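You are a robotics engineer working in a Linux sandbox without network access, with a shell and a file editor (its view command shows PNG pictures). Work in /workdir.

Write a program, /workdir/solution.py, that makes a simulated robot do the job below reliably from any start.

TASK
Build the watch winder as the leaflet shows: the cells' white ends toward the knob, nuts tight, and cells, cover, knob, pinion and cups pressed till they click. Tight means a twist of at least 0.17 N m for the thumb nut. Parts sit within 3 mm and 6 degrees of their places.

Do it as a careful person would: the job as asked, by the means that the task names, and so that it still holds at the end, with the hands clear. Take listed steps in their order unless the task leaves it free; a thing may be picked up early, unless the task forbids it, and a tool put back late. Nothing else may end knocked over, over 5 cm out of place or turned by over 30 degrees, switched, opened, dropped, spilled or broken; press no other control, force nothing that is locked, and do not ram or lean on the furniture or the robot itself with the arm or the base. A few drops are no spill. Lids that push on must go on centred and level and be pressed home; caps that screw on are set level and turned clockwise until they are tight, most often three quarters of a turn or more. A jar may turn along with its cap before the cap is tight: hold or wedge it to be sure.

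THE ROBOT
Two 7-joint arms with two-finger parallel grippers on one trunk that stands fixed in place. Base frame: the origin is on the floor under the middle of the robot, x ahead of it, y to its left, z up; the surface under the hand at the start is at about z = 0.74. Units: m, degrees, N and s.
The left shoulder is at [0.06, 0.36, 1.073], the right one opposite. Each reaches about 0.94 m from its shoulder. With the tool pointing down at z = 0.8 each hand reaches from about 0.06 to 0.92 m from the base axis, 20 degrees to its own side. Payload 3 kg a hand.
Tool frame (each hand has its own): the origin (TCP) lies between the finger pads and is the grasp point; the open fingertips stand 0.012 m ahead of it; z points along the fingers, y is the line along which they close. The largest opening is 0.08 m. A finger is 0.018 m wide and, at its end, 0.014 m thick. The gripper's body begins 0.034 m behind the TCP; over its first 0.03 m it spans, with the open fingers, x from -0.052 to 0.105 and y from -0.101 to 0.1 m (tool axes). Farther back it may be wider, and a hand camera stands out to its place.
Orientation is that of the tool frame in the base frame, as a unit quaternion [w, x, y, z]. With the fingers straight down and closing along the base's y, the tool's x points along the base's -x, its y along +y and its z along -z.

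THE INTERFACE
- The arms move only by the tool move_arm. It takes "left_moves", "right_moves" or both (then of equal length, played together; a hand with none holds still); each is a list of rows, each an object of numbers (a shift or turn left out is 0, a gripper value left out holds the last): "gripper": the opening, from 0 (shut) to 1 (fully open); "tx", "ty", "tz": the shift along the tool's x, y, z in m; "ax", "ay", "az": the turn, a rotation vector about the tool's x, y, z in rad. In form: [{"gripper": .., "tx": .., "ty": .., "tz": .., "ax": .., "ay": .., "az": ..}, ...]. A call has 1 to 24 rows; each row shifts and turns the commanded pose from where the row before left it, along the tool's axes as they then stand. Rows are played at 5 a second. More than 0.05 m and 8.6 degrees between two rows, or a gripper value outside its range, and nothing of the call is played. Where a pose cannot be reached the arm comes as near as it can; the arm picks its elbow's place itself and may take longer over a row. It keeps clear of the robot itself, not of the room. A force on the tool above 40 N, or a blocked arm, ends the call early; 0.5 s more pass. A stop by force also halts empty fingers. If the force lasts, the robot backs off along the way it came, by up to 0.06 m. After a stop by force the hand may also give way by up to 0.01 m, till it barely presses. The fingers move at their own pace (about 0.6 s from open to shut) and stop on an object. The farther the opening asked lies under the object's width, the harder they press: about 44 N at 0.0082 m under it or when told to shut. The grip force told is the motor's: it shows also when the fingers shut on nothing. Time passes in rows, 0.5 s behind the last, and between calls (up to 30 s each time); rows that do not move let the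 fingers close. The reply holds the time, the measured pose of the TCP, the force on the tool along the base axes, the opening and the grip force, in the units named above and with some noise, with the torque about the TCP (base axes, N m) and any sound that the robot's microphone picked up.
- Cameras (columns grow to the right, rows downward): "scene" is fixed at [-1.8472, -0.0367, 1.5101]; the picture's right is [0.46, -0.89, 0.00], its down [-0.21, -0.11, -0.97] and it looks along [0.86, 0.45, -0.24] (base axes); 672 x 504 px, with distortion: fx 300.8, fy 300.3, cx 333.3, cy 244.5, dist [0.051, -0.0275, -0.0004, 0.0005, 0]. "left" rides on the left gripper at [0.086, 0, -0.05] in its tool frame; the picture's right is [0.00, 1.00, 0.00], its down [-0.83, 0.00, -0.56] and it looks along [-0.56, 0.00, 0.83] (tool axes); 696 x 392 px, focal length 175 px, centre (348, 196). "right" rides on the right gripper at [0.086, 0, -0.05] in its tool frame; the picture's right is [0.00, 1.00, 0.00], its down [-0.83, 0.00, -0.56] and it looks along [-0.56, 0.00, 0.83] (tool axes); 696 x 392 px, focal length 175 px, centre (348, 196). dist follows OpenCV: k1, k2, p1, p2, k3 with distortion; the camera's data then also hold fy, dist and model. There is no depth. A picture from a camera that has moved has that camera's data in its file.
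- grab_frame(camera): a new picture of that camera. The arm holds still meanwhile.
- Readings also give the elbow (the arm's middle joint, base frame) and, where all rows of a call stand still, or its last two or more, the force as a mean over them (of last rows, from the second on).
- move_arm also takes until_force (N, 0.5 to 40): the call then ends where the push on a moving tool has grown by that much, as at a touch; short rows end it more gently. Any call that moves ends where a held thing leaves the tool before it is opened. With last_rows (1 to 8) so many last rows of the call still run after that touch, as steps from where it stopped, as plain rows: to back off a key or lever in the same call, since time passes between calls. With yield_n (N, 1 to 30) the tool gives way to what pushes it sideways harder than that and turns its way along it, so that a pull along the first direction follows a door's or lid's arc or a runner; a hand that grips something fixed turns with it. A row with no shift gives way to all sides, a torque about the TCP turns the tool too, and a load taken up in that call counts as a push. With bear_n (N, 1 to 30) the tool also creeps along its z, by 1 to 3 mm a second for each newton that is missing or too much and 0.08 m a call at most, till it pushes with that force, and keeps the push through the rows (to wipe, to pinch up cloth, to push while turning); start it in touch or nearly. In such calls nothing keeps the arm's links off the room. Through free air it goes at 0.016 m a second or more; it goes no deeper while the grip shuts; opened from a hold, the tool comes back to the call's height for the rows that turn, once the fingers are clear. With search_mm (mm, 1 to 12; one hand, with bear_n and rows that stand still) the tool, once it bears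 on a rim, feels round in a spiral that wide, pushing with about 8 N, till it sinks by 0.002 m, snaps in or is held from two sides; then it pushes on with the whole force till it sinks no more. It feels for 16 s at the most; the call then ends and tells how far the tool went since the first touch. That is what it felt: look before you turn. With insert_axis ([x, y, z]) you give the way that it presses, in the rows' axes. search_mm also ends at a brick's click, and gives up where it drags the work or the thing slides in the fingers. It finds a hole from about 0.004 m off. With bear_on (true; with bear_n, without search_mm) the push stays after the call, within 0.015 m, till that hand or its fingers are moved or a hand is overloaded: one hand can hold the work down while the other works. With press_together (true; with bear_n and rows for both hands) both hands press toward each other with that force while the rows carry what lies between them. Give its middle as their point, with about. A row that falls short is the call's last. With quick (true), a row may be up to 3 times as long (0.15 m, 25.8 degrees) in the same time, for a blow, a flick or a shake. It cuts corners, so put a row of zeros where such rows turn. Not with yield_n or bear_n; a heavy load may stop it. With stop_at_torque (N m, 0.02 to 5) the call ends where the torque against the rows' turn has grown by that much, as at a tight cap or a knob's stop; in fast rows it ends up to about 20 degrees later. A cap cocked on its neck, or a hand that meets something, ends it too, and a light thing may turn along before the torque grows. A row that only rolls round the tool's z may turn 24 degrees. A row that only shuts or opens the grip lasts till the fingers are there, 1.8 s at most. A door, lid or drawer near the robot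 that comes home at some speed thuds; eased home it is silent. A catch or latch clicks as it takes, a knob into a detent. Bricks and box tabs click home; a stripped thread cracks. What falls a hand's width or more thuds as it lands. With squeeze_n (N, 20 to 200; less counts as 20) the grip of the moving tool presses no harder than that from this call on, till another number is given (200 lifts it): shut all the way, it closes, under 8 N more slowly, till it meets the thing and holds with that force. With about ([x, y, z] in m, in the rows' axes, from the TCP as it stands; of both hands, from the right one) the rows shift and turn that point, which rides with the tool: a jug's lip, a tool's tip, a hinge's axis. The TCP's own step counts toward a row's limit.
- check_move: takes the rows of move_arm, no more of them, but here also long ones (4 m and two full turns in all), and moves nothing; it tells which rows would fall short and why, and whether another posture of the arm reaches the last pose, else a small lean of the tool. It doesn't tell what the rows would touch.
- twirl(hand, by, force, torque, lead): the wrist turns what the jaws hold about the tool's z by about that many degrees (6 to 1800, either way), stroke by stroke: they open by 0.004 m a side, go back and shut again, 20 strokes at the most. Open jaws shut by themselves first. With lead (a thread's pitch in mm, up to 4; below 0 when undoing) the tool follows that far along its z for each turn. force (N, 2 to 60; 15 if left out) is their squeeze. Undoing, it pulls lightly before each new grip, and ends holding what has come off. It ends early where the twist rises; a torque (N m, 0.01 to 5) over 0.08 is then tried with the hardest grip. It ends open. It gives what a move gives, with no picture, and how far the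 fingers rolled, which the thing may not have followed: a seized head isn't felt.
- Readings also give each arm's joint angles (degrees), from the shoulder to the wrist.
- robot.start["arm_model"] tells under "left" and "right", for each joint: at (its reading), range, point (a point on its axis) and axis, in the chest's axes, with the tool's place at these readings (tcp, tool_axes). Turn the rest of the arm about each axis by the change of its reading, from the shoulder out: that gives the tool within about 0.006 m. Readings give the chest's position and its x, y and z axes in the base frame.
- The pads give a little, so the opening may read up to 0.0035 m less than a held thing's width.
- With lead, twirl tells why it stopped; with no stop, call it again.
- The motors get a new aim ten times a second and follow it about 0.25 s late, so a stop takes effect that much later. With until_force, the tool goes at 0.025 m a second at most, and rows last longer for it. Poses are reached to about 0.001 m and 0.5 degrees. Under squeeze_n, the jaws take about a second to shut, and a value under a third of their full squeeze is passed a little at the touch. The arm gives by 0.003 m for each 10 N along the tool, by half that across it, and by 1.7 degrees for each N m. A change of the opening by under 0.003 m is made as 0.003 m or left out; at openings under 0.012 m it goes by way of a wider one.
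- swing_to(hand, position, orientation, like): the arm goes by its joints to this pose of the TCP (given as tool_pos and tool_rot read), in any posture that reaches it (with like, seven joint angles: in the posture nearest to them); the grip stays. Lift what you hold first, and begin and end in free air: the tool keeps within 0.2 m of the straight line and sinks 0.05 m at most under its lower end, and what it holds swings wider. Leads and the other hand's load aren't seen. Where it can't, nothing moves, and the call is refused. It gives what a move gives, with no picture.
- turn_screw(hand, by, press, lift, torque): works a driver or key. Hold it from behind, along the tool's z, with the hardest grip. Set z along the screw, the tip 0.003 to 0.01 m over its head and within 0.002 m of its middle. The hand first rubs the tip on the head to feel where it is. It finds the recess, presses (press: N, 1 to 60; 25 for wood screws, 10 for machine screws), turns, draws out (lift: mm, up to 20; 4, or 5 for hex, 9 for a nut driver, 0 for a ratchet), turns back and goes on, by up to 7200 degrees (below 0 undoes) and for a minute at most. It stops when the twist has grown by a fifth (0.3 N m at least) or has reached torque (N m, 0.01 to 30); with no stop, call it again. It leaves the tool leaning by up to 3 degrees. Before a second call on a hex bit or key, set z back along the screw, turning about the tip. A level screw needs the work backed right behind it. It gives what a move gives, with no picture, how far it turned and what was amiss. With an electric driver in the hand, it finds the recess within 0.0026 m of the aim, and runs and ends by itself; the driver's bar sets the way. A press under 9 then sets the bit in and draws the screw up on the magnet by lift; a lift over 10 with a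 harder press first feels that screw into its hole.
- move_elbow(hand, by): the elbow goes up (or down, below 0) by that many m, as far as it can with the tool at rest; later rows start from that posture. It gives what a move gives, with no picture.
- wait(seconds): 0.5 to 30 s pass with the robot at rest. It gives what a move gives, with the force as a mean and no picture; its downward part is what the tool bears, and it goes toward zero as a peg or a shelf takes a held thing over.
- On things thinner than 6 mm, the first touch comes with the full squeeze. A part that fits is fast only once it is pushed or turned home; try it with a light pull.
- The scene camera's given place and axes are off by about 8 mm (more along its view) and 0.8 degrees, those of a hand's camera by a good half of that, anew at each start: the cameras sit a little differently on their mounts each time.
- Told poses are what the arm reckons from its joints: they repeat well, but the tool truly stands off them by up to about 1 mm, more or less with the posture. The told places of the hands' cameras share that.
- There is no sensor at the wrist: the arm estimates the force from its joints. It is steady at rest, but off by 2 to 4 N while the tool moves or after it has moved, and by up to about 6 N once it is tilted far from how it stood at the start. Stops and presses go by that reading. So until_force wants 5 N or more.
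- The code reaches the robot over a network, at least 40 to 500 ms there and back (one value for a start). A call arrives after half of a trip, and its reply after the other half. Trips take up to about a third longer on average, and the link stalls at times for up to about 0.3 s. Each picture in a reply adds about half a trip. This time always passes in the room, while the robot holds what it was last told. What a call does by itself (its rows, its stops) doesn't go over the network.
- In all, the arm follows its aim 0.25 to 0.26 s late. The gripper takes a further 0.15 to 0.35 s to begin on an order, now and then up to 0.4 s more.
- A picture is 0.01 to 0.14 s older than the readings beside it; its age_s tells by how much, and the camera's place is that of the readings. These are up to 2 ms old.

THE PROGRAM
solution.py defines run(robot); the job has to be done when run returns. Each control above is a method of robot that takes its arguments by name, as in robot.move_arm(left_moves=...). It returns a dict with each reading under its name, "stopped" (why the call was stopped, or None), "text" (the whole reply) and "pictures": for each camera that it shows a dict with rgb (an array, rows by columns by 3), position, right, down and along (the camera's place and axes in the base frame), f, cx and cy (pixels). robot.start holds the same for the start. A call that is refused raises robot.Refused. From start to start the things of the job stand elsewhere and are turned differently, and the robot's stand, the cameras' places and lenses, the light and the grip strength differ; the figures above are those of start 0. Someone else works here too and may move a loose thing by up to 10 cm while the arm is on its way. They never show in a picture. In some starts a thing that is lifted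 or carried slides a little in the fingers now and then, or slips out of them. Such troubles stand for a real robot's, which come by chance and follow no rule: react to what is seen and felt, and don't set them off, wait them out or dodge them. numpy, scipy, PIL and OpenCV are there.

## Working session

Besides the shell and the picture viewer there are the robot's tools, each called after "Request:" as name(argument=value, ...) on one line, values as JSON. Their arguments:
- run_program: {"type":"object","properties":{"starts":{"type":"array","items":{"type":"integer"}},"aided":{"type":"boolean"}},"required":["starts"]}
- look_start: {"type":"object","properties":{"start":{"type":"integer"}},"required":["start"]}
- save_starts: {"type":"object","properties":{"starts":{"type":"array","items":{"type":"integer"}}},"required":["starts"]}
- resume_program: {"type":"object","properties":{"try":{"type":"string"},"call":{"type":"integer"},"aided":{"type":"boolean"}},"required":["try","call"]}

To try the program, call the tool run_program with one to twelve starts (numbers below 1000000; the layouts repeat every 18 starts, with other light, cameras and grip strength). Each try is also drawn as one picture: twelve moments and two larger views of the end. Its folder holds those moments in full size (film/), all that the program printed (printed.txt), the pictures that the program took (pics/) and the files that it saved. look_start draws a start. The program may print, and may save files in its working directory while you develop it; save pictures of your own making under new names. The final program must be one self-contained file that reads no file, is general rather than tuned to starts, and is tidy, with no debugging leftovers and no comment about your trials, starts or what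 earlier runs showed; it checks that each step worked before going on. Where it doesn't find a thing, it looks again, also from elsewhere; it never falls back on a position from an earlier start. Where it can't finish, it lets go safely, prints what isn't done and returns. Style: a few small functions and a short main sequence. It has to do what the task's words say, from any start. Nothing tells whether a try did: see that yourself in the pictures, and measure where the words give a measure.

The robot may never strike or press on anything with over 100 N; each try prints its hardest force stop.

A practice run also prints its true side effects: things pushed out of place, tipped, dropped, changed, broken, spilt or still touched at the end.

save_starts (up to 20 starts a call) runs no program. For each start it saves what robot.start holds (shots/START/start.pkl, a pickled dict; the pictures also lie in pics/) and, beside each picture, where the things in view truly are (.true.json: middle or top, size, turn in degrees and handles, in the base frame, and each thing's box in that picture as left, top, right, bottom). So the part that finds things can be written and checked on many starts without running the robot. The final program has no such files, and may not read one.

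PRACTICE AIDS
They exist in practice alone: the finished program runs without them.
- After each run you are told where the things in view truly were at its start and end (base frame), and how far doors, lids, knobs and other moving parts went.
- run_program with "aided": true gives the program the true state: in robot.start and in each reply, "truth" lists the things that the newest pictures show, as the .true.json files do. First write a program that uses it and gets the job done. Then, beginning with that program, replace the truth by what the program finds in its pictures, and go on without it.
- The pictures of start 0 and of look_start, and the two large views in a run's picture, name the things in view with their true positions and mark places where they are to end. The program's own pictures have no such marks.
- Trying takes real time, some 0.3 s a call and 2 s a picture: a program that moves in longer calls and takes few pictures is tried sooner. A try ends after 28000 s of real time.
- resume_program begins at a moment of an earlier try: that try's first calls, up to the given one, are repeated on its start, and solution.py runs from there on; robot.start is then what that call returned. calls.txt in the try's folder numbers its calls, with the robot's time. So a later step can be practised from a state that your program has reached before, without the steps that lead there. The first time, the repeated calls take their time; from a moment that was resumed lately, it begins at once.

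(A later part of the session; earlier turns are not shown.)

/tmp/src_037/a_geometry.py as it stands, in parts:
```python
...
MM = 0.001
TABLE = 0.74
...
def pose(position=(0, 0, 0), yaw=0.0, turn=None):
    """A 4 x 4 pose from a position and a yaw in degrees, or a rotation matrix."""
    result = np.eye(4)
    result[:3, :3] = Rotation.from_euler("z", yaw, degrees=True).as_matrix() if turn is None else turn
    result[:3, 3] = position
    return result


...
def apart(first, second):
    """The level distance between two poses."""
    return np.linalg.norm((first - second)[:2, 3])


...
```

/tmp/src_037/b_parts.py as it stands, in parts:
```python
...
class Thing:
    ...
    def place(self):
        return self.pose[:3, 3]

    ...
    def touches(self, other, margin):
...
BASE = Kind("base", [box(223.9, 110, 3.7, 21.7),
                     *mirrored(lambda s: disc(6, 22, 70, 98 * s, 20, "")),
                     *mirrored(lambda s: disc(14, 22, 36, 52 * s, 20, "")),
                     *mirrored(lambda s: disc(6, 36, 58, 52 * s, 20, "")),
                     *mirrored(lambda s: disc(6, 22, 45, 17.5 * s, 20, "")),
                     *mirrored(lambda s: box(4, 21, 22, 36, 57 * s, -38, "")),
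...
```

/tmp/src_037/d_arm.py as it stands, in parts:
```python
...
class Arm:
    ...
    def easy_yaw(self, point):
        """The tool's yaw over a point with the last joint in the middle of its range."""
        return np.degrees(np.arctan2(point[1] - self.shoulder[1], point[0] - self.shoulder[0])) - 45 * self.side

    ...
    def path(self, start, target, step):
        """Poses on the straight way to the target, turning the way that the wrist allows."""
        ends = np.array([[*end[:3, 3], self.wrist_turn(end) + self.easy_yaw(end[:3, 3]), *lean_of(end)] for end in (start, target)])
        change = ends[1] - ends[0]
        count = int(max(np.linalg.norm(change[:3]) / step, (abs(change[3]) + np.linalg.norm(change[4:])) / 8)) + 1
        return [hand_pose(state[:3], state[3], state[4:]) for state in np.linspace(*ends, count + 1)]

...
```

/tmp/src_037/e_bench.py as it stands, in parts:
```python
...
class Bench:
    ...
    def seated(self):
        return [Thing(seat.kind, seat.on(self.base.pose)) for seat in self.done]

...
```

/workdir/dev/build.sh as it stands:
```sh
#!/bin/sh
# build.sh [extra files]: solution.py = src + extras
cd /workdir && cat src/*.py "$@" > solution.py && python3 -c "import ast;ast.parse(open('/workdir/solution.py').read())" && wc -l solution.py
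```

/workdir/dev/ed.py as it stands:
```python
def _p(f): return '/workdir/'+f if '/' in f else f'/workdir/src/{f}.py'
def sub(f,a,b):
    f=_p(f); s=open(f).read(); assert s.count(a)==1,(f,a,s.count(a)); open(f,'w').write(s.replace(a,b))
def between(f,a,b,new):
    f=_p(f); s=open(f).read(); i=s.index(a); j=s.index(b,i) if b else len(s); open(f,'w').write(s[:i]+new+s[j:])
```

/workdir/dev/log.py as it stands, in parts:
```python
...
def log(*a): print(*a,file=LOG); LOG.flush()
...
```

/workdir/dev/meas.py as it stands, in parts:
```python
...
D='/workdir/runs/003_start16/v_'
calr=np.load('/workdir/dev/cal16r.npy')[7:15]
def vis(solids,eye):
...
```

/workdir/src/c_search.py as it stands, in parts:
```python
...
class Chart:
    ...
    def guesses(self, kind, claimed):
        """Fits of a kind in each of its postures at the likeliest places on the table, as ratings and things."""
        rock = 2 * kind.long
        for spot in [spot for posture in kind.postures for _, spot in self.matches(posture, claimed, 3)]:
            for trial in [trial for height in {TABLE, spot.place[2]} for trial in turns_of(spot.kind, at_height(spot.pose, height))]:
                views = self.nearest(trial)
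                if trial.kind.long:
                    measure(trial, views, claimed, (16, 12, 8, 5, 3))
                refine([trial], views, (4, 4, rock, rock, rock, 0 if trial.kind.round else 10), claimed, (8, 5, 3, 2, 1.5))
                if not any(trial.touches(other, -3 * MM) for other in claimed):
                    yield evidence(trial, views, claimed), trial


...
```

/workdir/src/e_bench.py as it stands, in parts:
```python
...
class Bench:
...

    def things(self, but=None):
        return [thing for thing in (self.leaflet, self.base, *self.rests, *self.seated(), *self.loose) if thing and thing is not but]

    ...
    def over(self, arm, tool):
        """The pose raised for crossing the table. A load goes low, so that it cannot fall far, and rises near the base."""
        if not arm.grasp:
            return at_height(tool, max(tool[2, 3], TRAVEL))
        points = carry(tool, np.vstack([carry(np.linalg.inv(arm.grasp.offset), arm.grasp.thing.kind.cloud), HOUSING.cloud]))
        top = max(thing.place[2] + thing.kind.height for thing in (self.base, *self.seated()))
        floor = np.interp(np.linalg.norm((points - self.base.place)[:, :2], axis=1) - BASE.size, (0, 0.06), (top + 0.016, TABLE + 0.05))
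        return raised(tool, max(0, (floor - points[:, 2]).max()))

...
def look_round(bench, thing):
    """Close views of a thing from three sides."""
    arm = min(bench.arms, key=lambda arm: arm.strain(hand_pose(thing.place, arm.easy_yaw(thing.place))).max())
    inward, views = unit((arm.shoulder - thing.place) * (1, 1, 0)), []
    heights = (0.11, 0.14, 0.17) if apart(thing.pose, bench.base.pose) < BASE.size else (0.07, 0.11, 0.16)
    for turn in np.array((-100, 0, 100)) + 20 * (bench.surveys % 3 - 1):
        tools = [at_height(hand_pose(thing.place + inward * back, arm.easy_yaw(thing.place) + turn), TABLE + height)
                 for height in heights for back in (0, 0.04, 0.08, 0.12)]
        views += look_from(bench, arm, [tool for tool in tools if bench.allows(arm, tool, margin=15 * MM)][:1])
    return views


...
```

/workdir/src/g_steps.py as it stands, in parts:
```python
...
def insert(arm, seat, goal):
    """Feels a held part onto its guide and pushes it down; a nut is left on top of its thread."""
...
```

View /workdir/pics/a.png

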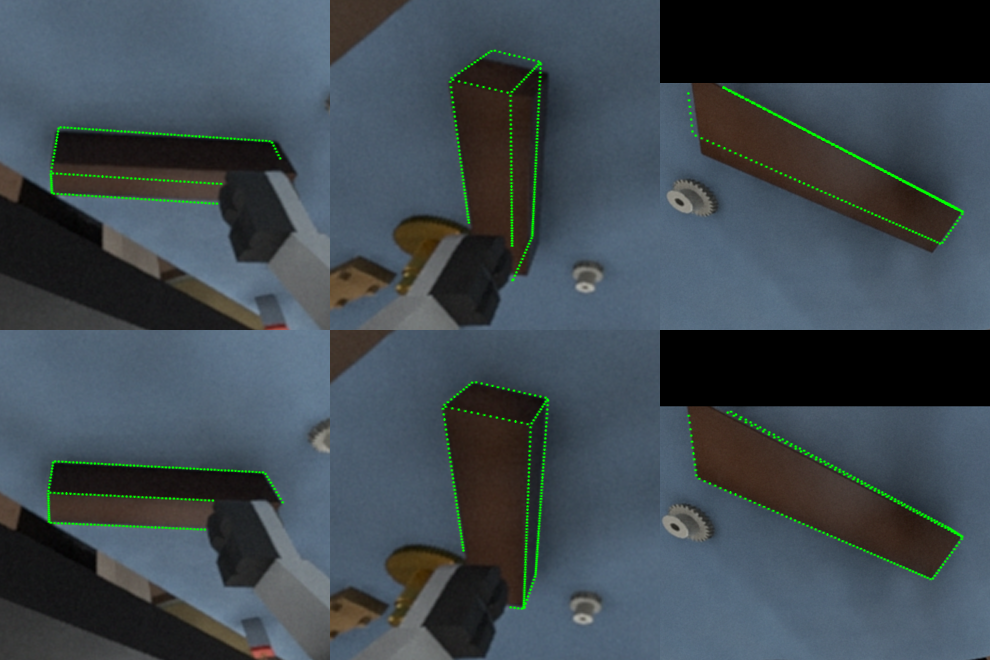

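```bash
cd /workdir/dev; cat > /tmp/e3.py <<'E'
import sys; sys.path.insert(0,'/workdir/dev')
from ed import *
sub('c_search','''                if not any(trial.touches(other, -3 * MM) for other in claimed):''',
'''                if trial.place[2] > TABLE - 3 * MM and not any(trial.touches(other, -3 * MM) for other in claimed):''')
sub('e_bench','''    def things(self, but=None):''','''    def top(self):
        """How high what has been built stands."""
        return max(thing.place[2] + thing.kind.height for thing in (self.base, *self.seated()))

    def things(self, but=None):''')
sub('e_bench','''        top = max(thing.place[2] + thing.kind.height for thing in (self.base, *self.seated()))
        floor = np.interp(np.linalg.norm((points - self.base.place)[:, :2], axis=1) - BASE.size, (0, 0.06), (top + 0.016, TABLE + 0.05))
''','''        beyond = np.linalg.norm((points - self.base.place)[:, :2], axis=1) - BASE.size
        floor = np.interp(beyond, (0, 0.06), (self.top() + 0.016, TABLE + 0.05))
''')
sub('e_bench','''    heights = (0.11, 0.14, 0.17) if apart(thing.pose, bench.base.pose) < BASE.size else (0.07, 0.11, 0.16)
''','''    lowest = bench.top() + thing.kind.upright.height + 0.026 if apart(thing.pose, bench.base.pose) < BASE.size else TABLE + 0.07
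''')
sub('e_bench','''arm.easy_yaw(thing.place) + turn), TABLE + height)
                 for height in heights for back''','''arm.easy_yaw(thing.place) + turn), lowest + rise)
                 for rise in (0, 0.04, 0.08) for back''')
E
python3 /tmp/e3.py; cd ..; dev/build.sh dev/log.py
```

```text
1792 solution.py
```

Request:
run_program(starts=[148,149,150,151,152,153,154,155,156,157,158,159], aided=true)

```text
start 148: the program ran to its end; ended at 2258 s after 1385 calls; force stops 0; side effects: none; picture: runs/039_start148/film.png
truly, at the start (base frame, m): winder base middle [0.724, -0.105, 0.775], turned -163.0 degrees; motor middle [0.7, 0.18, 0.759], turned 71.0 degrees; small gear middle [0.693, 0.017, 0.747], turned -67.0 degrees; large gear middle [0.591, 0.374, 0.756], turned -88.0 degrees; spacer middle [0.783, 0.133, 0.754], turned 71.0 degrees; small gear middle [0.724, 0.347, 0.747], turned -160.0 degrees; large gear middle [0.498, 0.249, 0.756], turned 73.0 degrees; spacer middle [0.837, 0.042, 0.754], turned -107.0 degrees; brass bridge middle [0.54, -0.099, 0.757], turned -97.0 degrees; gold watch middle [0.512, -0.421, 0.758], turned 178.0 degrees; silver watch middle [0.785, -0.345, 0.758], turned 159.0 degrees; cell middle [0.656, 0.229, 0.747], turned -157.0 degrees; cell middle [0.485, 0.144, 0.747], turned -116.0 degrees; cell cover middle [0.592, 0.228, 0.75], turned -85.0 degrees; red pinion middle [0.615, 0.124, 0.747], turned 62.0 degrees; thumb nut middle [0.872, -0.296, 0.747], turned -128.0 degrees
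truly, at the end (base frame, m): winder base middle [0.712, -0.145, 0.775], turned 177.0 degrees; motor middle [0.711, -0.165, 0.767], turned -3.0 degrees; large gear middle [0.763, -0.167, 0.792], turned 148.0 degrees; spacer middle [0.614, -0.16, 0.776], turned 129.0 degrees; large gear middle [0.659, -0.162, 0.792], turned -39.0 degrees; spacer middle [0.809, -0.17, 0.776], turned -125.0 degrees; brass bridge middle [0.711, -0.165, 0.794], turned 177.0 degrees; gold watch middle [0.763, -0.168, 0.83], turned 178.0 degrees; silver watch middle [0.659, -0.162, 0.83], turned 177.0 degrees; cell cover middle [0.714, -0.107, 0.773], turned -3.0 degrees; watch cup middle [0.659, -0.162, 0.813], turned -127.0 degrees; thumb nut middle [0.613, -0.16, 0.803], turned 81.0 degrees; watch cup middle [0.763, -0.167, 0.813], turned -17.0 degrees; speed knob middle [0.628, -0.103, 0.77], turned -42.0 degrees
Attempt 1: the fingers did not close on the knob.
Attempt 1: the cover slipped out of the fingers.
Attempt 2: the cover slipped out of the fingers.
Attempt 1: the spacer is not where it was.
Attempt 1: the cup slipped out of the fingers.
The watch winder is built.

start 149: the program ran to its end; ended at 1358 s after 886 calls; force stops 1, the hardest at 40 N; side effects: none; picture: runs/039_start149/film.png
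truly, at the start (base frame, m): winder base middle [0.647, -0.077, 0.775], turned -88.0 degrees; motor middle [0.638, 0.248, 0.759], turned 71.0 degrees; small gear middle [0.776, 0.329, 0.747], turned -106.0 degrees; large gear middle [0.852, 0.325, 0.756], turned 80.0 degrees; spacer middle [0.712, 0.189, 0.754], turned -54.0 degrees; small gear middle [0.694, 0.335, 0.747], turned -126.0 degrees; large gear middle [0.562, 0.42, 0.756], turned -94.0 degrees; spacer middle [0.482, 0.121, 0.754], turned 20.0 degrees; brass bridge middle [0.492, -0.032, 0.757], turned -90.0 degrees; gold watch middle [0.755, -0.515, 0.758], turned -32.0 degrees; silver watch middle [0.785, -0.408, 0.758], turned -35.0 degrees; cell middle [0.769, 0.075, 0.747], turned -45.0 degrees; cell middle [0.807, -0.149, 0.747], turned 47.0 degrees; cell cover middle [0.532, 0.295, 0.75], turned -112.0 degrees; red pinion middle [0.775, -0.068, 0.747], turned 105.0 degrees; thumb nut middle [0.635, -0.307, 0.747], turned -63.0 degrees
truly, at the end (base frame, m): winder base middle [0.646, -0.078, 0.775], turned -88.0 degrees; motor middle [0.667, -0.077, 0.767], turned 92.0 degrees; small gear middle [0.666, -0.059, 0.783], turned -150.0 degrees; large gear middle [0.664, -0.025, 0.792], turned 37.0 degrees; spacer middle [0.663, 0.021, 0.776], turned -76.0 degrees; small gear middle [0.667, -0.095, 0.783], turned -169.0 degrees; large gear middle [0.668, -0.129, 0.792], turned -136.0 degrees; spacer middle [0.67, -0.175, 0.776], turned 21.0 degrees; brass bridge middle [0.667, -0.077, 0.794], turned -88.0 degrees; gold watch middle [0.664, -0.026, 0.83], turned -91.0 degrees; silver watch middle [0.667, -0.129, 0.83], turned -88.0 degrees; cell cover middle [0.608, -0.079, 0.773], turned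 -88.0 degrees; red pinion middle [0.667, -0.077, 0.782], turned 137.0 degrees; thumb nut middle [0.67, -0.175, 0.803], turned -34.0 degrees; watch cup middle [0.664, -0.025, 0.813], turned -135.0 degrees; thumb nut middle [0.663, 0.021, 0.803], turned -40.0 degrees
Attempt 1: the cell slipped out of the fingers.
The watch winder is built.

start 150: the program ran to its end; ended at 2422 s after 1365 calls; force stops 0; side effects: none; picture: runs/039_start150/film.png
truly, at the start (base frame, m): winder base middle [0.677, -0.019, 0.775], turned -89.0 degrees; motor middle [0.49, -0.18, 0.759], turned 2.0 degrees; small gear middle [0.822, 0.022, 0.747], turned 164.0 degrees; large gear middle [0.783, -0.041, 0.756], turned -2.0 degrees; spacer middle [0.812, 0.277, 0.754], turned 6.0 degrees; small gear middle [0.498, 0.274, 0.747], turned -96.0 degrees; large gear middle [0.665, 0.284, 0.756], turned 58.0 degrees; spacer middle [0.585, 0.162, 0.754], turned -145.0 degrees; brass bridge middle [0.531, -0.016, 0.757], turned -87.0 degrees; gold watch middle [0.722, -0.247, 0.758], turned 170.0 degrees; silver watch middle [0.83, -0.291, 0.758], turned 132.0 degrees; cell middle [0.651, 0.445, 0.747], turned 35.0 degrees; cell middle [0.529, 0.402, 0.747], turned 51.0 degrees; cell cover middle [0.772, 0.183, 0.75], turned -112.0 degrees; red pinion middle [0.797, 0.089, 0.747], turned -67.0 degrees; thumb nut middle [0.588, -0.385, 0.747], turned -112.0 degrees
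truly, at the end (base frame, m): winder base middle [0.676, -0.019, 0.775], turned -89.0 degrees; motor middle [0.695, -0.019, 0.767], turned 91.0 degrees; large gear middle [0.695, 0.033, 0.792], turned -61.0 degrees; spacer middle [0.695, 0.079, 0.776], turned -40.0 degrees; large gear middle [0.696, -0.071, 0.792], turned 19.0 degrees; spacer middle [0.697, -0.117, 0.776], turned -137.0 degrees; brass bridge middle [0.696, -0.018, 0.794], turned -89.0 degrees; gold watch middle [0.696, 0.033, 0.83], turned -90.0 degrees; silver watch middle [0.696, -0.07, 0.83], turned -89.0 degrees; cell cover middle [0.638, -0.019, 0.773], turned -89.0 degrees; thumb nut middle [0.697, -0.117, 0.803], turned -84.0 degrees; watch cup middle [0.696, -0.071, 0.813], turned -104.0 degrees; thumb nut middle [0.695, 0.079, 0.803], turned -120.0 degrees; watch cup middle [0.695, 0.033, 0.813], turned -57.0 degrees; speed knob middle [0.638, -0.105, 0.77], turned -169.0 degrees
Attempt 1: the cell slipped out of the fingers.
Attempt 1: the cell slipped out of the fingers.
Attempt 1: the cover slipped out of the fingers.
Attempt 1: the thumb nut slipped out of the fingers.
Attempt 2: the right arm did not get where it was sent.
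Attempt 3: the thumb nut slipped out of the fingers.
Attempt 4: the thumb nut slipped out of the fingers.
The watch winder is built.

start 151: the program ran to its end; ended at 1672 s after 963 calls; force stops 0; side effects: none; picture: runs/039_start151/film.png
truly, at the start (base frame, m): winder base middle [0.784, 0.02, 0.775], turned -17.0 degrees; motor middle [0.726, 0.281, 0.759], turned -29.0 degrees; small gear middle [0.546, 0.116, 0.747], turned -156.0 degrees; large gear middle [0.552, 0.262, 0.756], turned 46.0 degrees; spacer middle [0.68, 0.276, 0.754], turned 95.0 degrees; small gear middle [0.624, 0.253, 0.747], turned 15.0 degrees; large gear middle [0.703, 0.155, 0.756], turned 44.0 degrees; spacer middle [0.728, 0.22, 0.754], turned -11.0 degrees; brass bridge middle [0.614, -0.073, 0.757], turned -89.0 degrees; gold watch middle [0.711, -0.188, 0.758], turned 140.0 degrees; silver watch middle [0.693, -0.324, 0.758], turned -39.0 degrees; cell middle [0.895, 0.394, 0.747], turned 177.0 degrees; cell middle [0.542, 0.049, 0.747], turned 171.0 degrees; cell cover middle [0.598, 0.397, 0.75], turned -81.0 degrees; red pinion middle [0.527, 0.201, 0.747], turned -79.0 degrees; thumb nut middle [0.565, -0.511, 0.747], turned -157.0 degrees
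truly, at the end (base frame, m): winder base middle [0.714, 0.057, 0.775], turned -69.0 degrees; motor middle [0.733, 0.065, 0.767], turned -69.0 degrees; small gear middle [0.727, 0.081, 0.783], turned 165.0 degrees; large gear middle [0.752, 0.016, 0.792], turned 38.0 degrees; spacer middle [0.697, 0.155, 0.776], turned 88.0 degrees; small gear middle [0.739, 0.048, 0.783], turned 5.0 degrees; large gear middle [0.714, 0.112, 0.792], turned 38.0 degrees; spacer middle [0.769, -0.027, 0.776], turned 16.0 degrees; brass bridge middle [0.732, 0.064, 0.794], turned -69.0 degrees; gold watch middle [0.713, 0.113, 0.83], turned -68.0 degrees; silver watch middle [0.751, 0.016, 0.83], turned -69.0 degrees; cell cover middle [0.679, 0.043, 0.773], turned -69.0 degrees; red pinion middle [0.733, 0.065, 0.782], turned -86.0 degrees; thumb nut middle [0.769, -0.027, 0.803], turned -95.0 degrees; watch cup middle [0.714, 0.112, 0.813], turned -14.0 degrees; thumb nut middle [0.697, 0.155, 0.803], turned 151.0 degrees
The watch winder is built.

start 152: the program ran to its end; ended at 1435 s after 806 calls; force stops 0; side effects: none; picture: runs/039_start152/film.png
truly, at the start (base frame, m): winder base middle [0.567, -0.13, 0.775], turned -95.0 degrees; small gear middle [0.73, 0.408, 0.747], turned 84.0 degrees; large gear middle [0.576, 0.092, 0.756], turned 43.0 degrees; spacer middle [0.527, 0.158, 0.754], turned 14.0 degrees; small gear middle [0.595, 0.277, 0.747], turned -152.0 degrees; large gear middle [0.52, 0.264, 0.756], turned 98.0 degrees; spacer middle [0.519, 0.195, 0.754], turned 131.0 degrees; brass bridge middle [0.444, -0.1, 0.757], turned -95.0 degrees; gold watch middle [0.704, -0.083, 0.758], turned -138.0 degrees; silver watch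 middle [0.537, -0.323, 0.758], turned -53.0 degrees; cell middle [0.673, 0.103, 0.747], turned 39.0 degrees; cell middle [0.692, 0.04, 0.747], turned 13.0 degrees; cell cover middle [0.455, 0.295, 0.75], turned -90.0 degrees; red pinion middle [0.626, 0.15, 0.747], turned -20.0 degrees; thumb nut middle [0.386, 0.023, 0.747], turned -164.0 degrees; watch cup middle [0.495, -0.427, 0.754], turned 113.0 degrees
truly, at the end (base frame, m): winder base middle [0.564, -0.129, 0.775], turned -95.0 degrees; motor middle [0.585, -0.131, 0.767], turned -95.0 degrees; small gear middle [0.586, -0.113, 0.783], turned 34.0 degrees; large gear middle [0.58, -0.183, 0.792], turned 38.0 degrees; spacer middle [0.577, -0.229, 0.776], turned 10.0 degrees; small gear middle [0.583, -0.149, 0.783], turned 167.0 degrees; large gear middle [0.589, -0.079, 0.792], turned 64.0 degrees; brass bridge middle [0.585, -0.132, 0.794], turned -95.0 degrees; gold watch middle [0.588, -0.08, 0.83], turned -94.0 degrees; silver watch middle [0.579, -0.184, 0.83], turned -94.0 degrees; cell cover middle [0.527, -0.126, 0.773], turned -95.0 degrees; red pinion middle [0.585, -0.131, 0.782], turned -54.0 degrees; thumb nut middle [0.576, -0.229, 0.803], turned -177.0 degrees; watch cup middle [0.589, -0.079, 0.813], turned 168.0 degrees; thumb nut middle [0.592, -0.033, 0.803], turned 44.0 degrees; watch cup middle [0.58, -0.183, 0.813], turned -49.0 degrees
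The watch winder is built.

start 153: the program ran to its end; ended at 3009 s after 1411 calls; force stops 0; side effects: winder nut0 on the floor; picture: runs/039_start153/film.png
truly, at the start (base frame, m): winder base middle [0.625, -0.181, 0.775], turned -102.0 degrees; motor middle [0.525, 0.181, 0.759], turned -46.0 degrees; small gear middle [0.341, 0.07, 0.747], turned -110.0 degrees; large gear middle [0.593, 0.149, 0.756], turned -114.0 degrees; spacer middle [0.564, 0.024, 0.754], turned -140.0 degrees; small gear middle [0.598, -0.028, 0.747], turned -153.0 degrees; large gear middle [0.665, 0.058, 0.756], turned -41.0 degrees; spacer middle [0.583, 0.277, 0.754], turned -2.0 degrees; brass bridge middle [0.362, -0.108, 0.757], turned -91.0 degrees; gold watch middle [0.457, -0.49, 0.758], turned 11.0 degrees; silver watch middle [0.556, -0.461, 0.758], turned -127.0 degrees; cell middle [0.729, 0.209, 0.747], turned -44.0 degrees; cell middle [0.449, 0.093, 0.747], turned 98.0 degrees; cell cover middle [0.391, 0.256, 0.75], turned -132.0 degrees; red pinion middle [0.501, -0.079, 0.747], turned -16.0 degrees; thumb nut middle [0.346, -0.525, 0.747], turned 179.0 degrees
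truly, at the end (base frame, m): winder base middle [0.615, -0.183, 0.775], turned -91.0 degrees; motor middle [0.635, -0.183, 0.767], turned 89.0 degrees; small gear middle [0.635, -0.201, 0.783], turned -125.0 degrees; large gear middle [0.636, -0.131, 0.792], turned -118.0 degrees; spacer middle [0.633, -0.281, 0.776], turned -126.0 degrees; small gear middle [0.635, -0.165, 0.783], turned -139.0 degrees; large gear middle [0.634, -0.235, 0.792], turned 33.0 degrees; spacer middle [0.637, -0.085, 0.776], turned -34.0 degrees; brass bridge middle [0.635, -0.183, 0.794], turned -91.0 degrees; gold watch middle [0.375, -0.43, 0.758], turned 0.0 degrees; silver watch middle [0.556, -0.461, 0.758], turned -127.0 degrees; cell cover middle [0.577, -0.182, 0.773], turned -91.0 degrees; red pinion middle [0.635, -0.183, 0.782], turned -2.0 degrees; watch cup middle [0.469, -0.375, 0.754], turned -171.0 degrees; thumb nut middle [0.633, -0.281, 0.803], turned 150.0 degrees; watch cup middle [0.46, -0.263, 0.754], turned -51.0 degrees
Attempt 1: the motor slipped out of the fingers.
Attempt 1: the thumb nut slipped out of the fingers.
Attempt 2: the thumb nut is not to be seen.
Attempt 3: the thumb nut is not to be seen.
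Attempt 4: the thumb nut is not where it was.
Attempt 5: the thumb nut is not to be seen.
Attempt 6: the thumb nut is not to be seen.
Attempt 7: the thumb nut is not to be seen.
Attempt 8: the thumb nut is not to be seen.
Stopped: the attempts are used up. Not fitted: thumb nut, cup, cup, gold watch, silver watch.

start 154: the program ran to its end; ended at 1893 s after 1160 calls; force stops 0; side effects: none; picture: runs/039_start154/film.png
truly, at the start (base frame, m): winder base middle [0.525, -0.13, 0.775], turned -90.0 degrees; motor middle [0.44, 0.158, 0.759], turned -88.0 degrees; small gear middle [0.679, 0.021, 0.747], turned 136.0 degrees; small gear middle [0.436, 0.236, 0.747], turned 153.0 degrees; large gear middle [0.563, 0.089, 0.756], turned 127.0 degrees; spacer middle [0.687, -0.107, 0.754], turned 174.0 degrees; brass bridge middle [0.357, -0.199, 0.757], turned -102.0 degrees; gold watch middle [0.544, -0.446, 0.758], turned 170.0 degrees; silver watch middle [0.548, -0.311, 0.758], turned -26.0 degrees; cell middle [0.519, 0.236, 0.747], turned -172.0 degrees; cell middle [0.486, 0.074, 0.747], turned 102.0 degrees; cell cover middle [0.632, 0.282, 0.75], turned 18.0 degrees; red pinion middle [0.413, 0.003, 0.747], turned -63.0 degrees; thumb nut middle [0.433, -0.099, 0.747], turned 167.0 degrees; watch cup middle [0.664, -0.381, 0.754], turned 113.0 degrees; thumb nut middle [0.461, -0.345, 0.747], turned -149.0 degrees
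truly, at the end (base frame, m): winder base middle [0.524, -0.131, 0.775], turned -90.0 degrees; motor middle [0.544, -0.131, 0.767], turned -91.0 degrees; small gear middle [0.544, -0.113, 0.783], turned 73.0 degrees; large gear middle [0.544, -0.079, 0.792], turned -169.0 degrees; large gear middle [0.543, -0.183, 0.792], turned 112.0 degrees; spacer middle [0.543, -0.229, 0.776], turned -131.0 degrees; brass bridge middle [0.544, -0.131, 0.794], turned -91.0 degrees; gold watch middle [0.544, -0.079, 0.83], turned -91.0 degrees; silver watch middle [0.543, -0.183, 0.83], turned -90.0 degrees; cell cover middle [0.486, -0.131, 0.773], turned -90.0 degrees; thumb nut middle [0.543, -0.229, 0.803], turned -150.0 degrees; watch cup middle [0.543, -0.183, 0.813], turned 158.0 degrees; watch cup middle [0.544, -0.079, 0.813], turned -23.0 degrees; speed knob middle [0.485, -0.217, 0.77], turned 74.0 degrees
Attempt 1: the spacer slipped out of the fingers.
Attempt 1: the silver watch slipped out of the fingers.
Attempt 2: the silver watch slipped out of the fingers.
The watch winder is built.

start 155: the program ran to its end; ended at 1485 s after 846 calls; force stops 0; side effects: none; picture: runs/039_start155/film.png
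truly, at the start (base frame, m): winder base middle [0.632, -0.061, 0.775], turned -83.0 degrees; motor middle [0.694, 0.097, 0.759], turned -108.0 degrees; small gear middle [0.505, 0.017, 0.747], turned -132.0 degrees; large gear middle [0.372, 0.189, 0.756], turned 99.0 degrees; spacer middle [0.511, 0.337, 0.754], turned -23.0 degrees; small gear middle [0.533, 0.179, 0.747], turned 24.0 degrees; large gear middle [0.469, 0.281, 0.756], turned 98.0 degrees; spacer middle [0.399, 0.262, 0.754], turned 174.0 degrees; brass bridge middle [0.416, -0.102, 0.757], turned -68.0 degrees; gold watch middle [0.523, -0.372, 0.758], turned -49.0 degrees; silver watch middle [0.632, -0.337, 0.758], turned -143.0 degrees; cell middle [0.685, 0.159, 0.747], turned -4.0 degrees; cell middle [0.531, -0.121, 0.747], turned 73.0 degrees; cell cover middle [0.635, 0.34, 0.75], turned 65.0 degrees; red pinion middle [0.583, 0.166, 0.747], turned 126.0 degrees; thumb nut middle [0.377, -0.544, 0.747], turned -171.0 degrees
truly, at the end (base frame, m): winder base middle [0.631, -0.061, 0.775], turned -83.0 degrees; motor middle [0.65, -0.058, 0.767], turned -83.0 degrees; small gear middle [0.653, -0.076, 0.783], turned -125.0 degrees; large gear middle [0.644, -0.007, 0.792], turned 91.0 degrees; spacer middle [0.639, 0.039, 0.776], turned -63.0 degrees; small gear middle [0.649, -0.041, 0.783], turned 1.0 degrees; large gear middle [0.657, -0.11, 0.792], turned 74.0 degrees; spacer middle [0.663, -0.156, 0.776], turned 167.0 degrees; brass bridge middle [0.651, -0.058, 0.794], turned -83.0 degrees; gold watch middle [0.643, -0.007, 0.83], turned -83.0 degrees; silver watch middle [0.657, -0.11, 0.83], turned -83.0 degrees; cell cover middle [0.593, -0.065, 0.773], turned 97.0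 degrees; red pinion middle [0.65, -0.058, 0.782], turned 104.0 degrees; thumb nut middle [0.663, -0.155, 0.803], turned -108.0 degrees; watch cup middle [0.644, -0.007, 0.813], turned -36.0 degrees; thumb nut middle [0.639, 0.039, 0.803], turned 136.0 degrees
The watch winder is built.

start 156: the program ran to its end; ended at 1237 s after 858 calls; force stops 0; side effects: none; picture: runs/039_start156/film.png
truly, at the start (base frame, m): winder base middle [0.664, -0.072, 0.775], turned 95.0 degrees; motor middle [0.827, -0.029, 0.759], turned 68.0 degrees; small gear middle [0.552, 0.035, 0.747], turned -84.0 degrees; large gear middle [0.852, 0.223, 0.756], turned -151.0 degrees; spacer middle [0.6, 0.351, 0.754], turned 81.0 degrees; small gear middle [0.72, 0.26, 0.747], turned -26.0 degrees; large gear middle [0.796, 0.406, 0.756], turned -58.0 degrees; spacer middle [0.641, 0.44, 0.754], turned -98.0 degrees; brass bridge middle [0.495, -0.095, 0.757], turned -89.0 degrees; gold watch middle [0.488, -0.256, 0.758], turned -92.0 degrees; silver watch middle [0.692, -0.318, 0.758], turned -136.0 degrees; cell middle [0.642, 0.156, 0.747], turned 91.0 degrees; cell middle [0.705, 0.207, 0.747], turned 175.0 degrees; cell cover middle [0.579, 0.287, 0.75], turned -25.0 degrees; red pinion middle [0.49, 0.093, 0.747], turned 21.0 degrees; thumb nut middle [0.792, -0.416, 0.747], turned 140.0 degrees
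truly, at the end (base frame, m): winder base middle [0.663, -0.071, 0.775], turned 95.0 degrees; motor middle [0.643, -0.073, 0.767], turned 94.0 degrees; large gear middle [0.648, -0.125, 0.792], turned -157.0 degrees; spacer middle [0.635, 0.025, 0.776], turned 43.0 degrees; large gear middle [0.638, -0.021, 0.792], turned -99.0 degrees; spacer middle [0.651, -0.171, 0.776], turned -125.0 degrees; brass bridge middle [0.642, -0.073, 0.794], turned -85.0 degrees; gold watch middle [0.647, -0.124, 0.83], turned 94.0 degrees; silver watch middle [0.638, -0.021, 0.83], turned 95.0 degrees; cell cover middle [0.701, -0.068, 0.773], turned -85.0 degrees; thumb nut middle [0.651, -0.171, 0.803], turned 173.0 degrees; watch cup middle [0.638, -0.021, 0.813], turned 33.0 degrees; thumb nut middle [0.635, 0.025, 0.803], turned 167.0 degrees; watch cup middle [0.648, -0.125, 0.813], turned -130.0 degrees; speed knob middle [0.694, 0.018, 0.77], turned 2.0 degrees
The watch winder is built.

start 157: the program ran to its end; ended at 1631 s after 1043 calls; force stops 0; side effects: none; picture: runs/039_start157/film.png
truly, at the start (base frame, m): winder base middle [0.761, 0.02, 0.775], turned -33.0 degrees; motor middle [0.822, -0.131, 0.759], turned 77.0 degrees; small gear middle [0.737, 0.351, 0.747], turned -116.0 degrees; large gear middle [0.765, 0.25, 0.756], turned -41.0 degrees; spacer middle [0.807, 0.173, 0.754], turned 85.0 degrees; small gear middle [0.67, 0.432, 0.747], turned 112.0 degrees; large gear middle [0.885, 0.385, 0.756], turned -111.0 degrees; spacer middle [0.856, 0.224, 0.754], turned 45.0 degrees; brass bridge middle [0.585, -0.019, 0.757], turned -88.0 degrees; gold watch middle [0.786, -0.282, 0.758], turned 130.0 degrees; silver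 watch middle [0.892, -0.198, 0.758], turned 99.0 degrees; cell middle [0.549, 0.329, 0.747], turned -70.0 degrees; cell middle [0.677, 0.233, 0.747], turned -121.0 degrees; cell cover middle [0.789, 0.496, 0.75], turned 27.0 degrees; red pinion middle [0.529, 0.211, 0.747], turned 158.0 degrees; thumb nut middle [0.615, -0.157, 0.747], turned -73.0 degrees
truly, at the end (base frame, m): winder base middle [0.721, 0.017, 0.775], turned -71.0 degrees; motor middle [0.74, 0.024, 0.767], turned 109.0 degrees; small gear middle [0.734, 0.041, 0.783], turned -141.0 degrees; large gear middle [0.757, -0.025, 0.792], turned -23.0 degrees; spacer middle [0.773, -0.069, 0.776], turned 104.0 degrees; small gear middle [0.746, 0.007, 0.783], turned 86.0 degrees; large gear middle [0.723, 0.073, 0.792], turned -141.0 degrees; spacer middle [0.708, 0.116, 0.776], turned 4.0 degrees; brass bridge middle [0.74, 0.023, 0.794], turned -71.0 degrees; gold watch middle [0.724, 0.072, 0.83], turned -71.0 degrees; silver watch middle [0.757, -0.025, 0.83], turned -71.0 degrees; cell cover middle [0.685, 0.005, 0.773], turned -71.0 degrees; red pinion middle [0.74, 0.024, 0.782], turned 149.0 degrees; thumb nut middle [0.772, -0.069, 0.803], turned -44.0 degrees; watch cup middle [0.723, 0.073, 0.813], turned 110.0 degrees; thumb nut middle [0.708, 0.116, 0.803], turned -12.0 degrees
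Attempt 1: the spacer met something on its way down.
The watch winder is built.

start 158: the program ran to its end; ended at 1874 s after 1250 calls; force stops 0; side effects: none; picture: runs/039_start158/film.png
truly, at the start (base frame, m): winder base middle [0.71, 0.005, 0.775], turned -88.0 degrees; motor middle [0.607, 0.374, 0.759], turned 110.0 degrees; small gear middle [0.666, 0.502, 0.747], turned 20.0 degrees; large gear middle [0.83, 0.179, 0.756], turned 76.0 degrees; spacer middle [0.748, 0.285, 0.754], turned 83.0 degrees; small gear middle [0.814, 0.123, 0.747], turned -162.0 degrees; large gear middle [0.881, 0.052, 0.756], turned 146.0 degrees; spacer middle [0.578, 0.479, 0.754], turned 63.0 degrees; brass bridge middle [0.577, 0.044, 0.757], turned -101.0 degrees; gold watch middle [0.883, -0.165, 0.758], turned 174.0 degrees; silver watch middle [0.783, -0.214, 0.758], turned -50.0 degrees; cell middle [0.894, 0.306, 0.747], turned -121.0 degrees; cell middle [0.543, 0.354, 0.747], turned 17.0 degrees; cell cover middle [0.706, 0.374, 0.75], turned 158.0 degrees; red pinion middle [0.82, 0.31, 0.747], turned 71.0 degrees; thumb nut middle [0.734, -0.319, 0.747], turned 5.0 degrees
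truly, at the end (base frame, m): winder base middle [0.709, 0.005, 0.775], turned -87.0 degrees; motor middle [0.729, 0.006, 0.767], turned 93.0 degrees; large gear middle [0.727, 0.058, 0.792], turned 93.0 degrees; spacer middle [0.734, -0.091, 0.776], turned 86.0 degrees; large gear middle [0.731, -0.046, 0.792], turned -2.0 degrees; spacer middle [0.725, 0.104, 0.776], turned -28.0 degrees; brass bridge middle [0.729, 0.006, 0.794], turned -87.0 degrees; gold watch middle [0.727, 0.057, 0.83], turned -88.0 degrees; silver watch middle [0.731, -0.047, 0.83], turned -89.0 degrees; cell cover middle [0.671, 0.004, 0.773], turned 93.0 degrees; thumb nut middle [0.725, 0.104, 0.803], turned 16.0 degrees; watch cup middle [0.727, 0.058, 0.813], turned 3.0 degrees; thumb nut middle [0.734, -0.092, 0.803], turned -82.0 degrees; watch cup middle [0.731, -0.046, 0.813], turned -36.0 degrees; speed knob middle [0.675, -0.082, 0.77], turned -71.0 degrees
Attempt 1: the cover slipped out of the fingers.
Attempt 1: the spacer slipped out of the fingers.
Attempt 1: the thumb nut slipped out of the fingers.
Attempt 1: the silver watch slipped out of the fingers.
The watch winder is built.

start 159: the program ran to its end; ended at 1640 s after 870 calls; force stops 0; side effects: none; picture: runs/039_start159/film.png
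truly, at the start (base frame, m): winder base middle [0.617, 0.059, 0.775], turned -5.0 degrees; motor middle [0.611, 0.173, 0.759], turned 124.0 degrees; small gear middle [0.487, 0.289, 0.747], turned 20.0 degrees; large gear middle [0.737, 0.334, 0.756], turned 151.0 degrees; spacer middle [0.727, 0.167, 0.754], turned -23.0 degrees; small gear middle [0.661, 0.244, 0.747], turned 99.0 degrees; large gear middle [0.661, 0.472, 0.756], turned 25.0 degrees; spacer middle [0.407, 0.288, 0.754], turned -171.0 degrees; brass bridge middle [0.397, 0.001, 0.757], turned -86.0 degrees; gold watch middle [0.629, -0.102, 0.758], turned -119.0 degrees; silver watch middle [0.692, -0.402, 0.758], turned 46.0 degrees; cell middle [0.686, 0.186, 0.747], turned 75.0 degrees; cell middle [0.552, 0.217, 0.747], turned -28.0 degrees; cell cover middle [0.512, 0.404, 0.75], turned 38.0 degrees; red pinion middle [0.49, 0.188, 0.747], turned 64.0 degrees; thumb nut middle [0.452, -0.26, 0.747], turned 93.0 degrees
truly, at the end (base frame, m): winder base middle [0.615, 0.059, 0.775], turned -4.0 degrees; motor middle [0.616, 0.079, 0.767], turned 175.0 degrees; small gear middle [0.599, 0.08, 0.783], turned 75.0 degrees; large gear middle [0.565, 0.083, 0.792], turned -169.0 degrees; spacer middle [0.519, 0.087, 0.776], turned 33.0 degrees; small gear middle [0.634, 0.078, 0.783], turned 154.0 degrees; large gear middle [0.669, 0.075, 0.792], turned 49.0 degrees; spacer middle [0.714, 0.072, 0.776], turned -112.0 degrees; brass bridge middle [0.617, 0.079, 0.794], turned -4.0 degrees; gold watch middle [0.565, 0.083, 0.83], turned -5.0 degrees; silver watch middle [0.669, 0.074, 0.83], turned -4.0 degrees; cell cover middle [0.612, 0.021, 0.773], turned -5.0 degrees; red pinion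 middle [0.616, 0.079, 0.782], turned 120.0 degrees; thumb nut middle [0.714, 0.071, 0.803], turned 6.0 degrees; watch cup middle [0.669, 0.075, 0.813], turned 52.0 degrees; thumb nut middle [0.519, 0.087, 0.803], turned -163.0 degrees
Attempt 1: the spacer is not where it was.
The watch winder is built.
```

```bash
cd /workdir/runs; cat > ../dev/k.sh <<'E'
#!/bin/bash
# k.sh RUN FITNO [extra regex]: key lines of one seat's fitting
sed -n "/^FIT $2 /,/^FIT $(($2+1)) /p" /workdir/runs/$1/log.txt | grep -E "^FIT|^ [a-zA-Z]|^  [a-zA-Z!]|left the tool${3:+|$3}" | grep -v "base moved\|stock\|straighten" | sed -E 's/ j \[[^]]*\]//; s/head pan[^|]*\|?//; s/stops so far[^|]*\|?//; s/; the commanded pose.*//; s/  +/ /g' | cut -c1-170
E
chmod +x ../dev/k.sh; ../dev/k.sh 039_start153 14 thud | head -14; sed -n '/^FIT 14 /,$p' 039_start153/log.txt | grep -B3 -A2 -m1 "left the tool" | sed -E 's/ j \[[^]]*\]//' | cut -c1-250; tail -1 039_start153/states.txt | grep -o "'table': [^t]*" | cut -c1-150;  echo; grep -B6 -m1 "did not get where" 039_start150/log.txt | cut -c1-220; echo; ../dev/k.sh 039_start157 11 TOUCH| head -14;  ../dev/k.sh 039_start149 17; grep "passed its limit\|force on the tool" 039_start149/log.txt | cut -c1-250
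```

```text
FIT 14 thumb nut call 706 clock 1225 real 1323
 approach thumb nut right [ 347.6 -526.4 740. 0. 0. 0. ] lean 0 strain [0. 0.56 0. 0.84 0. ]
 there True thumb nut [ 346.9 -524.7 740. 0. 0. 0. ] agree 0.92 true [-0.9 -0.3 0. ] h 13 dyaw 0 tilt 0
 hold agree 0.92 [-1.2 -0.6 0.1] [-0.1 -0.6 0. ] true [-1. 0.3 0.3] h 13 dyaw 0 tilt 0
 #723 1250.9 r 24 [ 410.5 -428.9 805.5] yaw 30.9 lean 0.1 F [-1, -1, 0] w 0.0 g 22.4 stopped in row 7 (right hand): the held thing left the tool
 !fit: the thumb nut slipped out of the fingers
 #724 1252.3 r 3 [ 410.4 -429. 890. ] yaw 30.7 lean 0.1 F [0, 0, -1] w 0.0 g 23.1 heard: thud, thud, thud
 INSPECT 754 792 thumb nut [ 410.5 -428.9] -> nothing true [ 231. -141.9 -791.6] h 13 dyaw 0 tilt 0
FIT 14 thumb nut call 792 clock 1421 real 1483
 !fit: the thumb nut is not to be seen
 INSPECT 831 882 thumb nut [ 410.5 -428.9] -> nothing true [ 231. -141.9 -791.6] h 13 dyaw 0 tilt 0
FIT 14 thumb nut call 882 clock 1657 real 1676
 !fit: the thumb nut is not to be seen
 INSPECT 927 981 thumb nut [ 410.5 -428.9] -> thumb nut#1 [ 446.3 -459.8 740. 0. 0. -160.6] true [ 278. -135.8 -740. ] h 13 dyaw 0 tilt 0
    #721 look right
  hold agree 0.92 [-1.2 -0.6  0.1] [-0.1 -0.6  0. ] true [-1.   0.3  0.3] h 13 dyaw 0 tilt 0
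    #722 1248.8 r 1 [ 346.6 -523.8  803.9] yaw 14.7 lean 0.3 F [0, 0, -1] w 22.8 g 29.1 head pan, tilt: [-11.5, 51.9]
    #723 1250.9 r 24 [ 410.5 -428.9  805.5] yaw 30.9 lean 0.1 F [-1, -1, 0] w 0.0 g 22.4 head pan, tilt: [-11.5, 51.9] | stopped in row 7 (right hand): the held thing left the tool; the commanded pose is now the measured one
  !fit: the thumb nut slipped out of the fingers
    #724 1252.3 r 3 [ 410.4 -429.   890. ] yaw 30.7 lean 0.1 F [0, 0, -1] w 0.0 g 23.1 head pan, tilt: [-11.5, 51.9] | heard: thud, thud, thud
'table': [[0.286, 0.4917, 0.0], [0.2923, -0.7236, 0.0], [0.9993, -0.72, 0.0], [0.993, 0.4953, 0.0], [0.286, 0.4917, 2.0], [0.2923, -0.7236, 2.0], [0.9


FIT 11 spacer call 495 clock 769 real 792
 RELOCATE spacer [ 0. 0. 28. 180. -10. 30.] w 16
 approach spacer left [855.4 223.6 740. 0. 0. 0. ] lean 10 strain [0.66 0. 0. 0.97 0. ]
 there True spacer [855.2 223.7 740. 0. 0. 0. ] agree 0.42 true [0.8 0.3 0. ] h 29 dyaw 0 tilt 0
 hold agree 0.25 [ 0.2 -0.4 0.2] [-2.1 -0.3 -0.4] true [ -0.3 -0.3 -10.8] h 29 dyaw 0 tilt 1
 set_down spacer [810. 230. 740. 0. 0. 30.]
 #515 801.3 l 13{'until_force': 6} [810.7 230.1 779. ] yaw -119.8 lean 9.9 F [0, 0, 1] w 14.4 g 31.4 stopped in row 13 (left hand): TOUCH
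 !set_down: the spacer met something on its way down
 !relocate: the spacer met something on its way down
 !fit: the spacer met something on its way down
 set_down spacer [795. 170. 740. 0. 0. 0.]
 #520 809.6 l 17{'until_force': 6} [795.3 170.5 779.3] yaw -150.0 lean 10.1 F [-1, 1, 1] w 14.4 g 30.6 stopped in row 16 (left hand): TOUCH
 INSPECT 522 534 spacer [795. 170.] -> spacer [793.6 170.2 740. 0. 0. 0. ] true [0.4 0.8 0. ] h 29 dyaw 0 tilt 0
FIT 11 spacer call 565 clock 890 real 898
FIT 17 gold watch call 811 clock 1258 real 1539
 approach gold watch right [ 755.1 -515.1 740. 0. 0. 0. ] lean 0 strain [0.38 0. 0. 0.68 0. ]
 there False gold watch [ 755.4 -513.5 740. 0. 0. -32. ] agree 0.64 true [ 0.5 -1.5 0. ] h 37 dyaw 0 tilt 0
 approach gold watch right [ 755.4 -513.5 740. 0. 0. -32. ] lean 0 strain [0.36 0. 0. 0.68 0. ]
 there True gold watch [ 755. -513.2 740. 0. 0. -32. ] agree 0.58 true [ 1. -1.5 0. ] h 37 dyaw 0 tilt 0
 hold agree 0.62 [ 0.9 -0.5 0. ] [0.2 0.6 0. ] true [ 1.5 -1.5 -0.1] h 37 dyaw -0 tilt 0
 hold agree 0.63 [2.2 0.1 1. ] [0.8 2. 0. ] true [ 1. -2. -2.6] h 37 dyaw -2 tilt 0
 press() h 2.5 off [0.5 0.4] click False
 press(24,) h 0.4 off [0.7 0.1] click False
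 SEATED gold watch click False agree 0.74 [-0.1 0.5 -1.1 -1.2 -0.4 -3. ] true [ 1.3 -0.4 0. ] h 37 dyaw -3 tilt 0
FIT 18 silver watch call 848 clock 1307 real 1600
    #82 144.7 l 11{'until_force': 24} [ 610.7 -107.6  777. ] yaw -87.6 lean 0.3 j [34, 54, 8, 81, -9, 46, -42] F [2, 1, 2] w 12.9 g 32.7 head pan, tilt: [-1.1, 45.6] | heard: snap | stops so far: 1, the hardest at 40 N | stopped in row 11 (left hand)
```

```bash
cd /workdir/runs; ../dev/k.sh 039_start150 13; ../dev/k.sh 039_start150 14 | head -30
```

```text
FIT 13 thumb nut call 700 clock 1217 real 1184
 approach thumb nut right [ 587.8 -384.8 740. 0. 0. 0. ] lean 0 strain [0.02 0.19 0. 0.06 0. ]
 there True thumb nut [ 588.1 -384.5 740. 0. 0. 0. ] agree 0.96 true [-0.1 -0.5 0. ] h 13 dyaw 0 tilt 0
 hold agree 0.92 [-0.3 -0. -0.2] [-0.3 0.4 -0. ] true [-0.7 -0.4 -0.3] h 13 dyaw 0 tilt 0
 hold agree 0.88 [-0.4 -0.1 0.2] [-0.1 -0.2 -0. ] true [ 0.4 -0.6 -0.8] h 14 dyaw 0 tilt 0
 press() h 6.0 off [ 0. -0.1] click False
 SEATED thumb nut click False agree 0.87 [-0.2 -0.3 -0.5 0.8 -0. 0. ] true [ 0.5 -0.3 0. ] h 13 dyaw 0 tilt 0
FIT 14 thumb nut call 816 clock 1421 real 1459
FIT 14 thumb nut call 816 clock 1421 real 1459
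 RELOCATE thumb nut [ 0. 0. 15. 180. -10. -30.] w 24
 approach thumb nut right [ 830.3 -136.7 740. 0. 0. 0. ] lean 10 strain [0.62 0. 0. 0.97 0. ]
 there True thumb nut [ 829.9 -136.4 740. 0. 0. 0. ] agree 0.97 true [ 0.1 -0.6 0. ] h 13 dyaw 0 tilt 0
 hold agree 0.95 [-0.8 -0.1 0. ] [-0.1 -0.8 -0. ] true [ 0.2 -0.1 -0. ] h 13 dyaw 0 tilt 0
 set_down thumb nut [ 795. -160. 740. 0. 0. -30.]
 approach thumb nut right [ 795. -160. 740. 0. 0. -30.] lean 0 strain [0.29 0. 0. 0.89 0. ]
 there True thumb nut [ 795.3 -159.6 740. 0. 0. -30. ] agree 0.96 true [-0.1 -0.5 0. ] h 13 dyaw 0 tilt 0
 hold agree 0.88 [-0.5 0.2 -0.3] [-0.6 0.5 0. ] true [ 0.5 -0.4 0.4] h 13 dyaw 0 tilt 1
 #849 1473.5 r 1 [ 795.4 -159.5 809.9] yaw 105.1 lean 0.4 F [-2, 0, 3] w 0.0 g 23.1 stopped in row 1 (right hand): the held thing left the tool
 !fit: the thumb nut slipped out of the fingers
 #850 1474.5 r 3 [ 795.1 -159.8 830.3] yaw 105.1 lean 0.4 F [-1, 0, 1] w 0.0 g 23.1 stopped in row 1 (right hand): the held thing left the tool
 INSPECT 889 901 thumb nut [ 795.3 -159. ] -> thumb nut#2 [ 871. -139.2 739.6 -2.6 0.5 147.4] true [0.4 1.2 0.5] h 13 dyaw 0 tilt 180
FIT 14 thumb nut call 901 clock 1574 real 1588
 RELOCATE thumb nut#2 [ 0. 0. 17. 180. 20. 45.] w 24
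 approach thumb nut#2 right [ 871. -139.2 739.6 -2.6 0.5 147.4] lean 22 strain [0.39 0.01 0. 0.95 0. ]
 there True thumb nut#2 [ 871.3 -139.2 739.6 -2.6 0.5 147.4] agree 0.80 true [0.7 1.4 0.5] h 13 dyaw 0 tilt 180
 hold agree 0.70 [-0.8 -0. 0. ] [ 1.3 0.9 -0.5] true [ 0.5 1.4 -0.1] h 13 dyaw 0 tilt 180
 set_down thumb nut [ 750. -325. 740. 0. 0. -120.]
 #918 1611.3 r 16 [ 843.9 -180.1 808.3] yaw 33.1 lean 18.4 F [-1, 1, 1] w 0.0 g 23.2 stopped in row 4 (right hand): the held thing left the tool
 !set_down: the thumb nut slipped out of the fingers
 !relocate: the thumb nut slipped out of the fingers
 !fit: the thumb nut slipped out of the fingers
 INSPECT 954 967 thumb nut#2 [ 843.1 -181.1] -> thumb nut#2 [ 853.8 -159.5 740. 0. 0. 0. ] no truth
FIT 14 thumb nut call 967 clock 1711 real 1697
 RELOCATE thumb nut#2 [ -3. 2. 18. 180. -52. -30.] w 24
 approach thumb nut#2 right [ 853.8 -159.5 740. 0. 0. 0. ] lean 52 strain [0.77 0.26 0. 0.82 0. ]
 there True thumb nut#2 [ 853.8 -159.8 740. 0. 0. 0. ] agree 0.72 no truth
 hold agree 0.56 [-0.7 0.4 -0.5] [-0.1 -6.1 -0. ] true [-0. -0.8 0. ] h 13 dyaw 0 tilt 180
 set_down thumb nut [ 645. -292.7 754.1 84. 59.9 -5.2]
```

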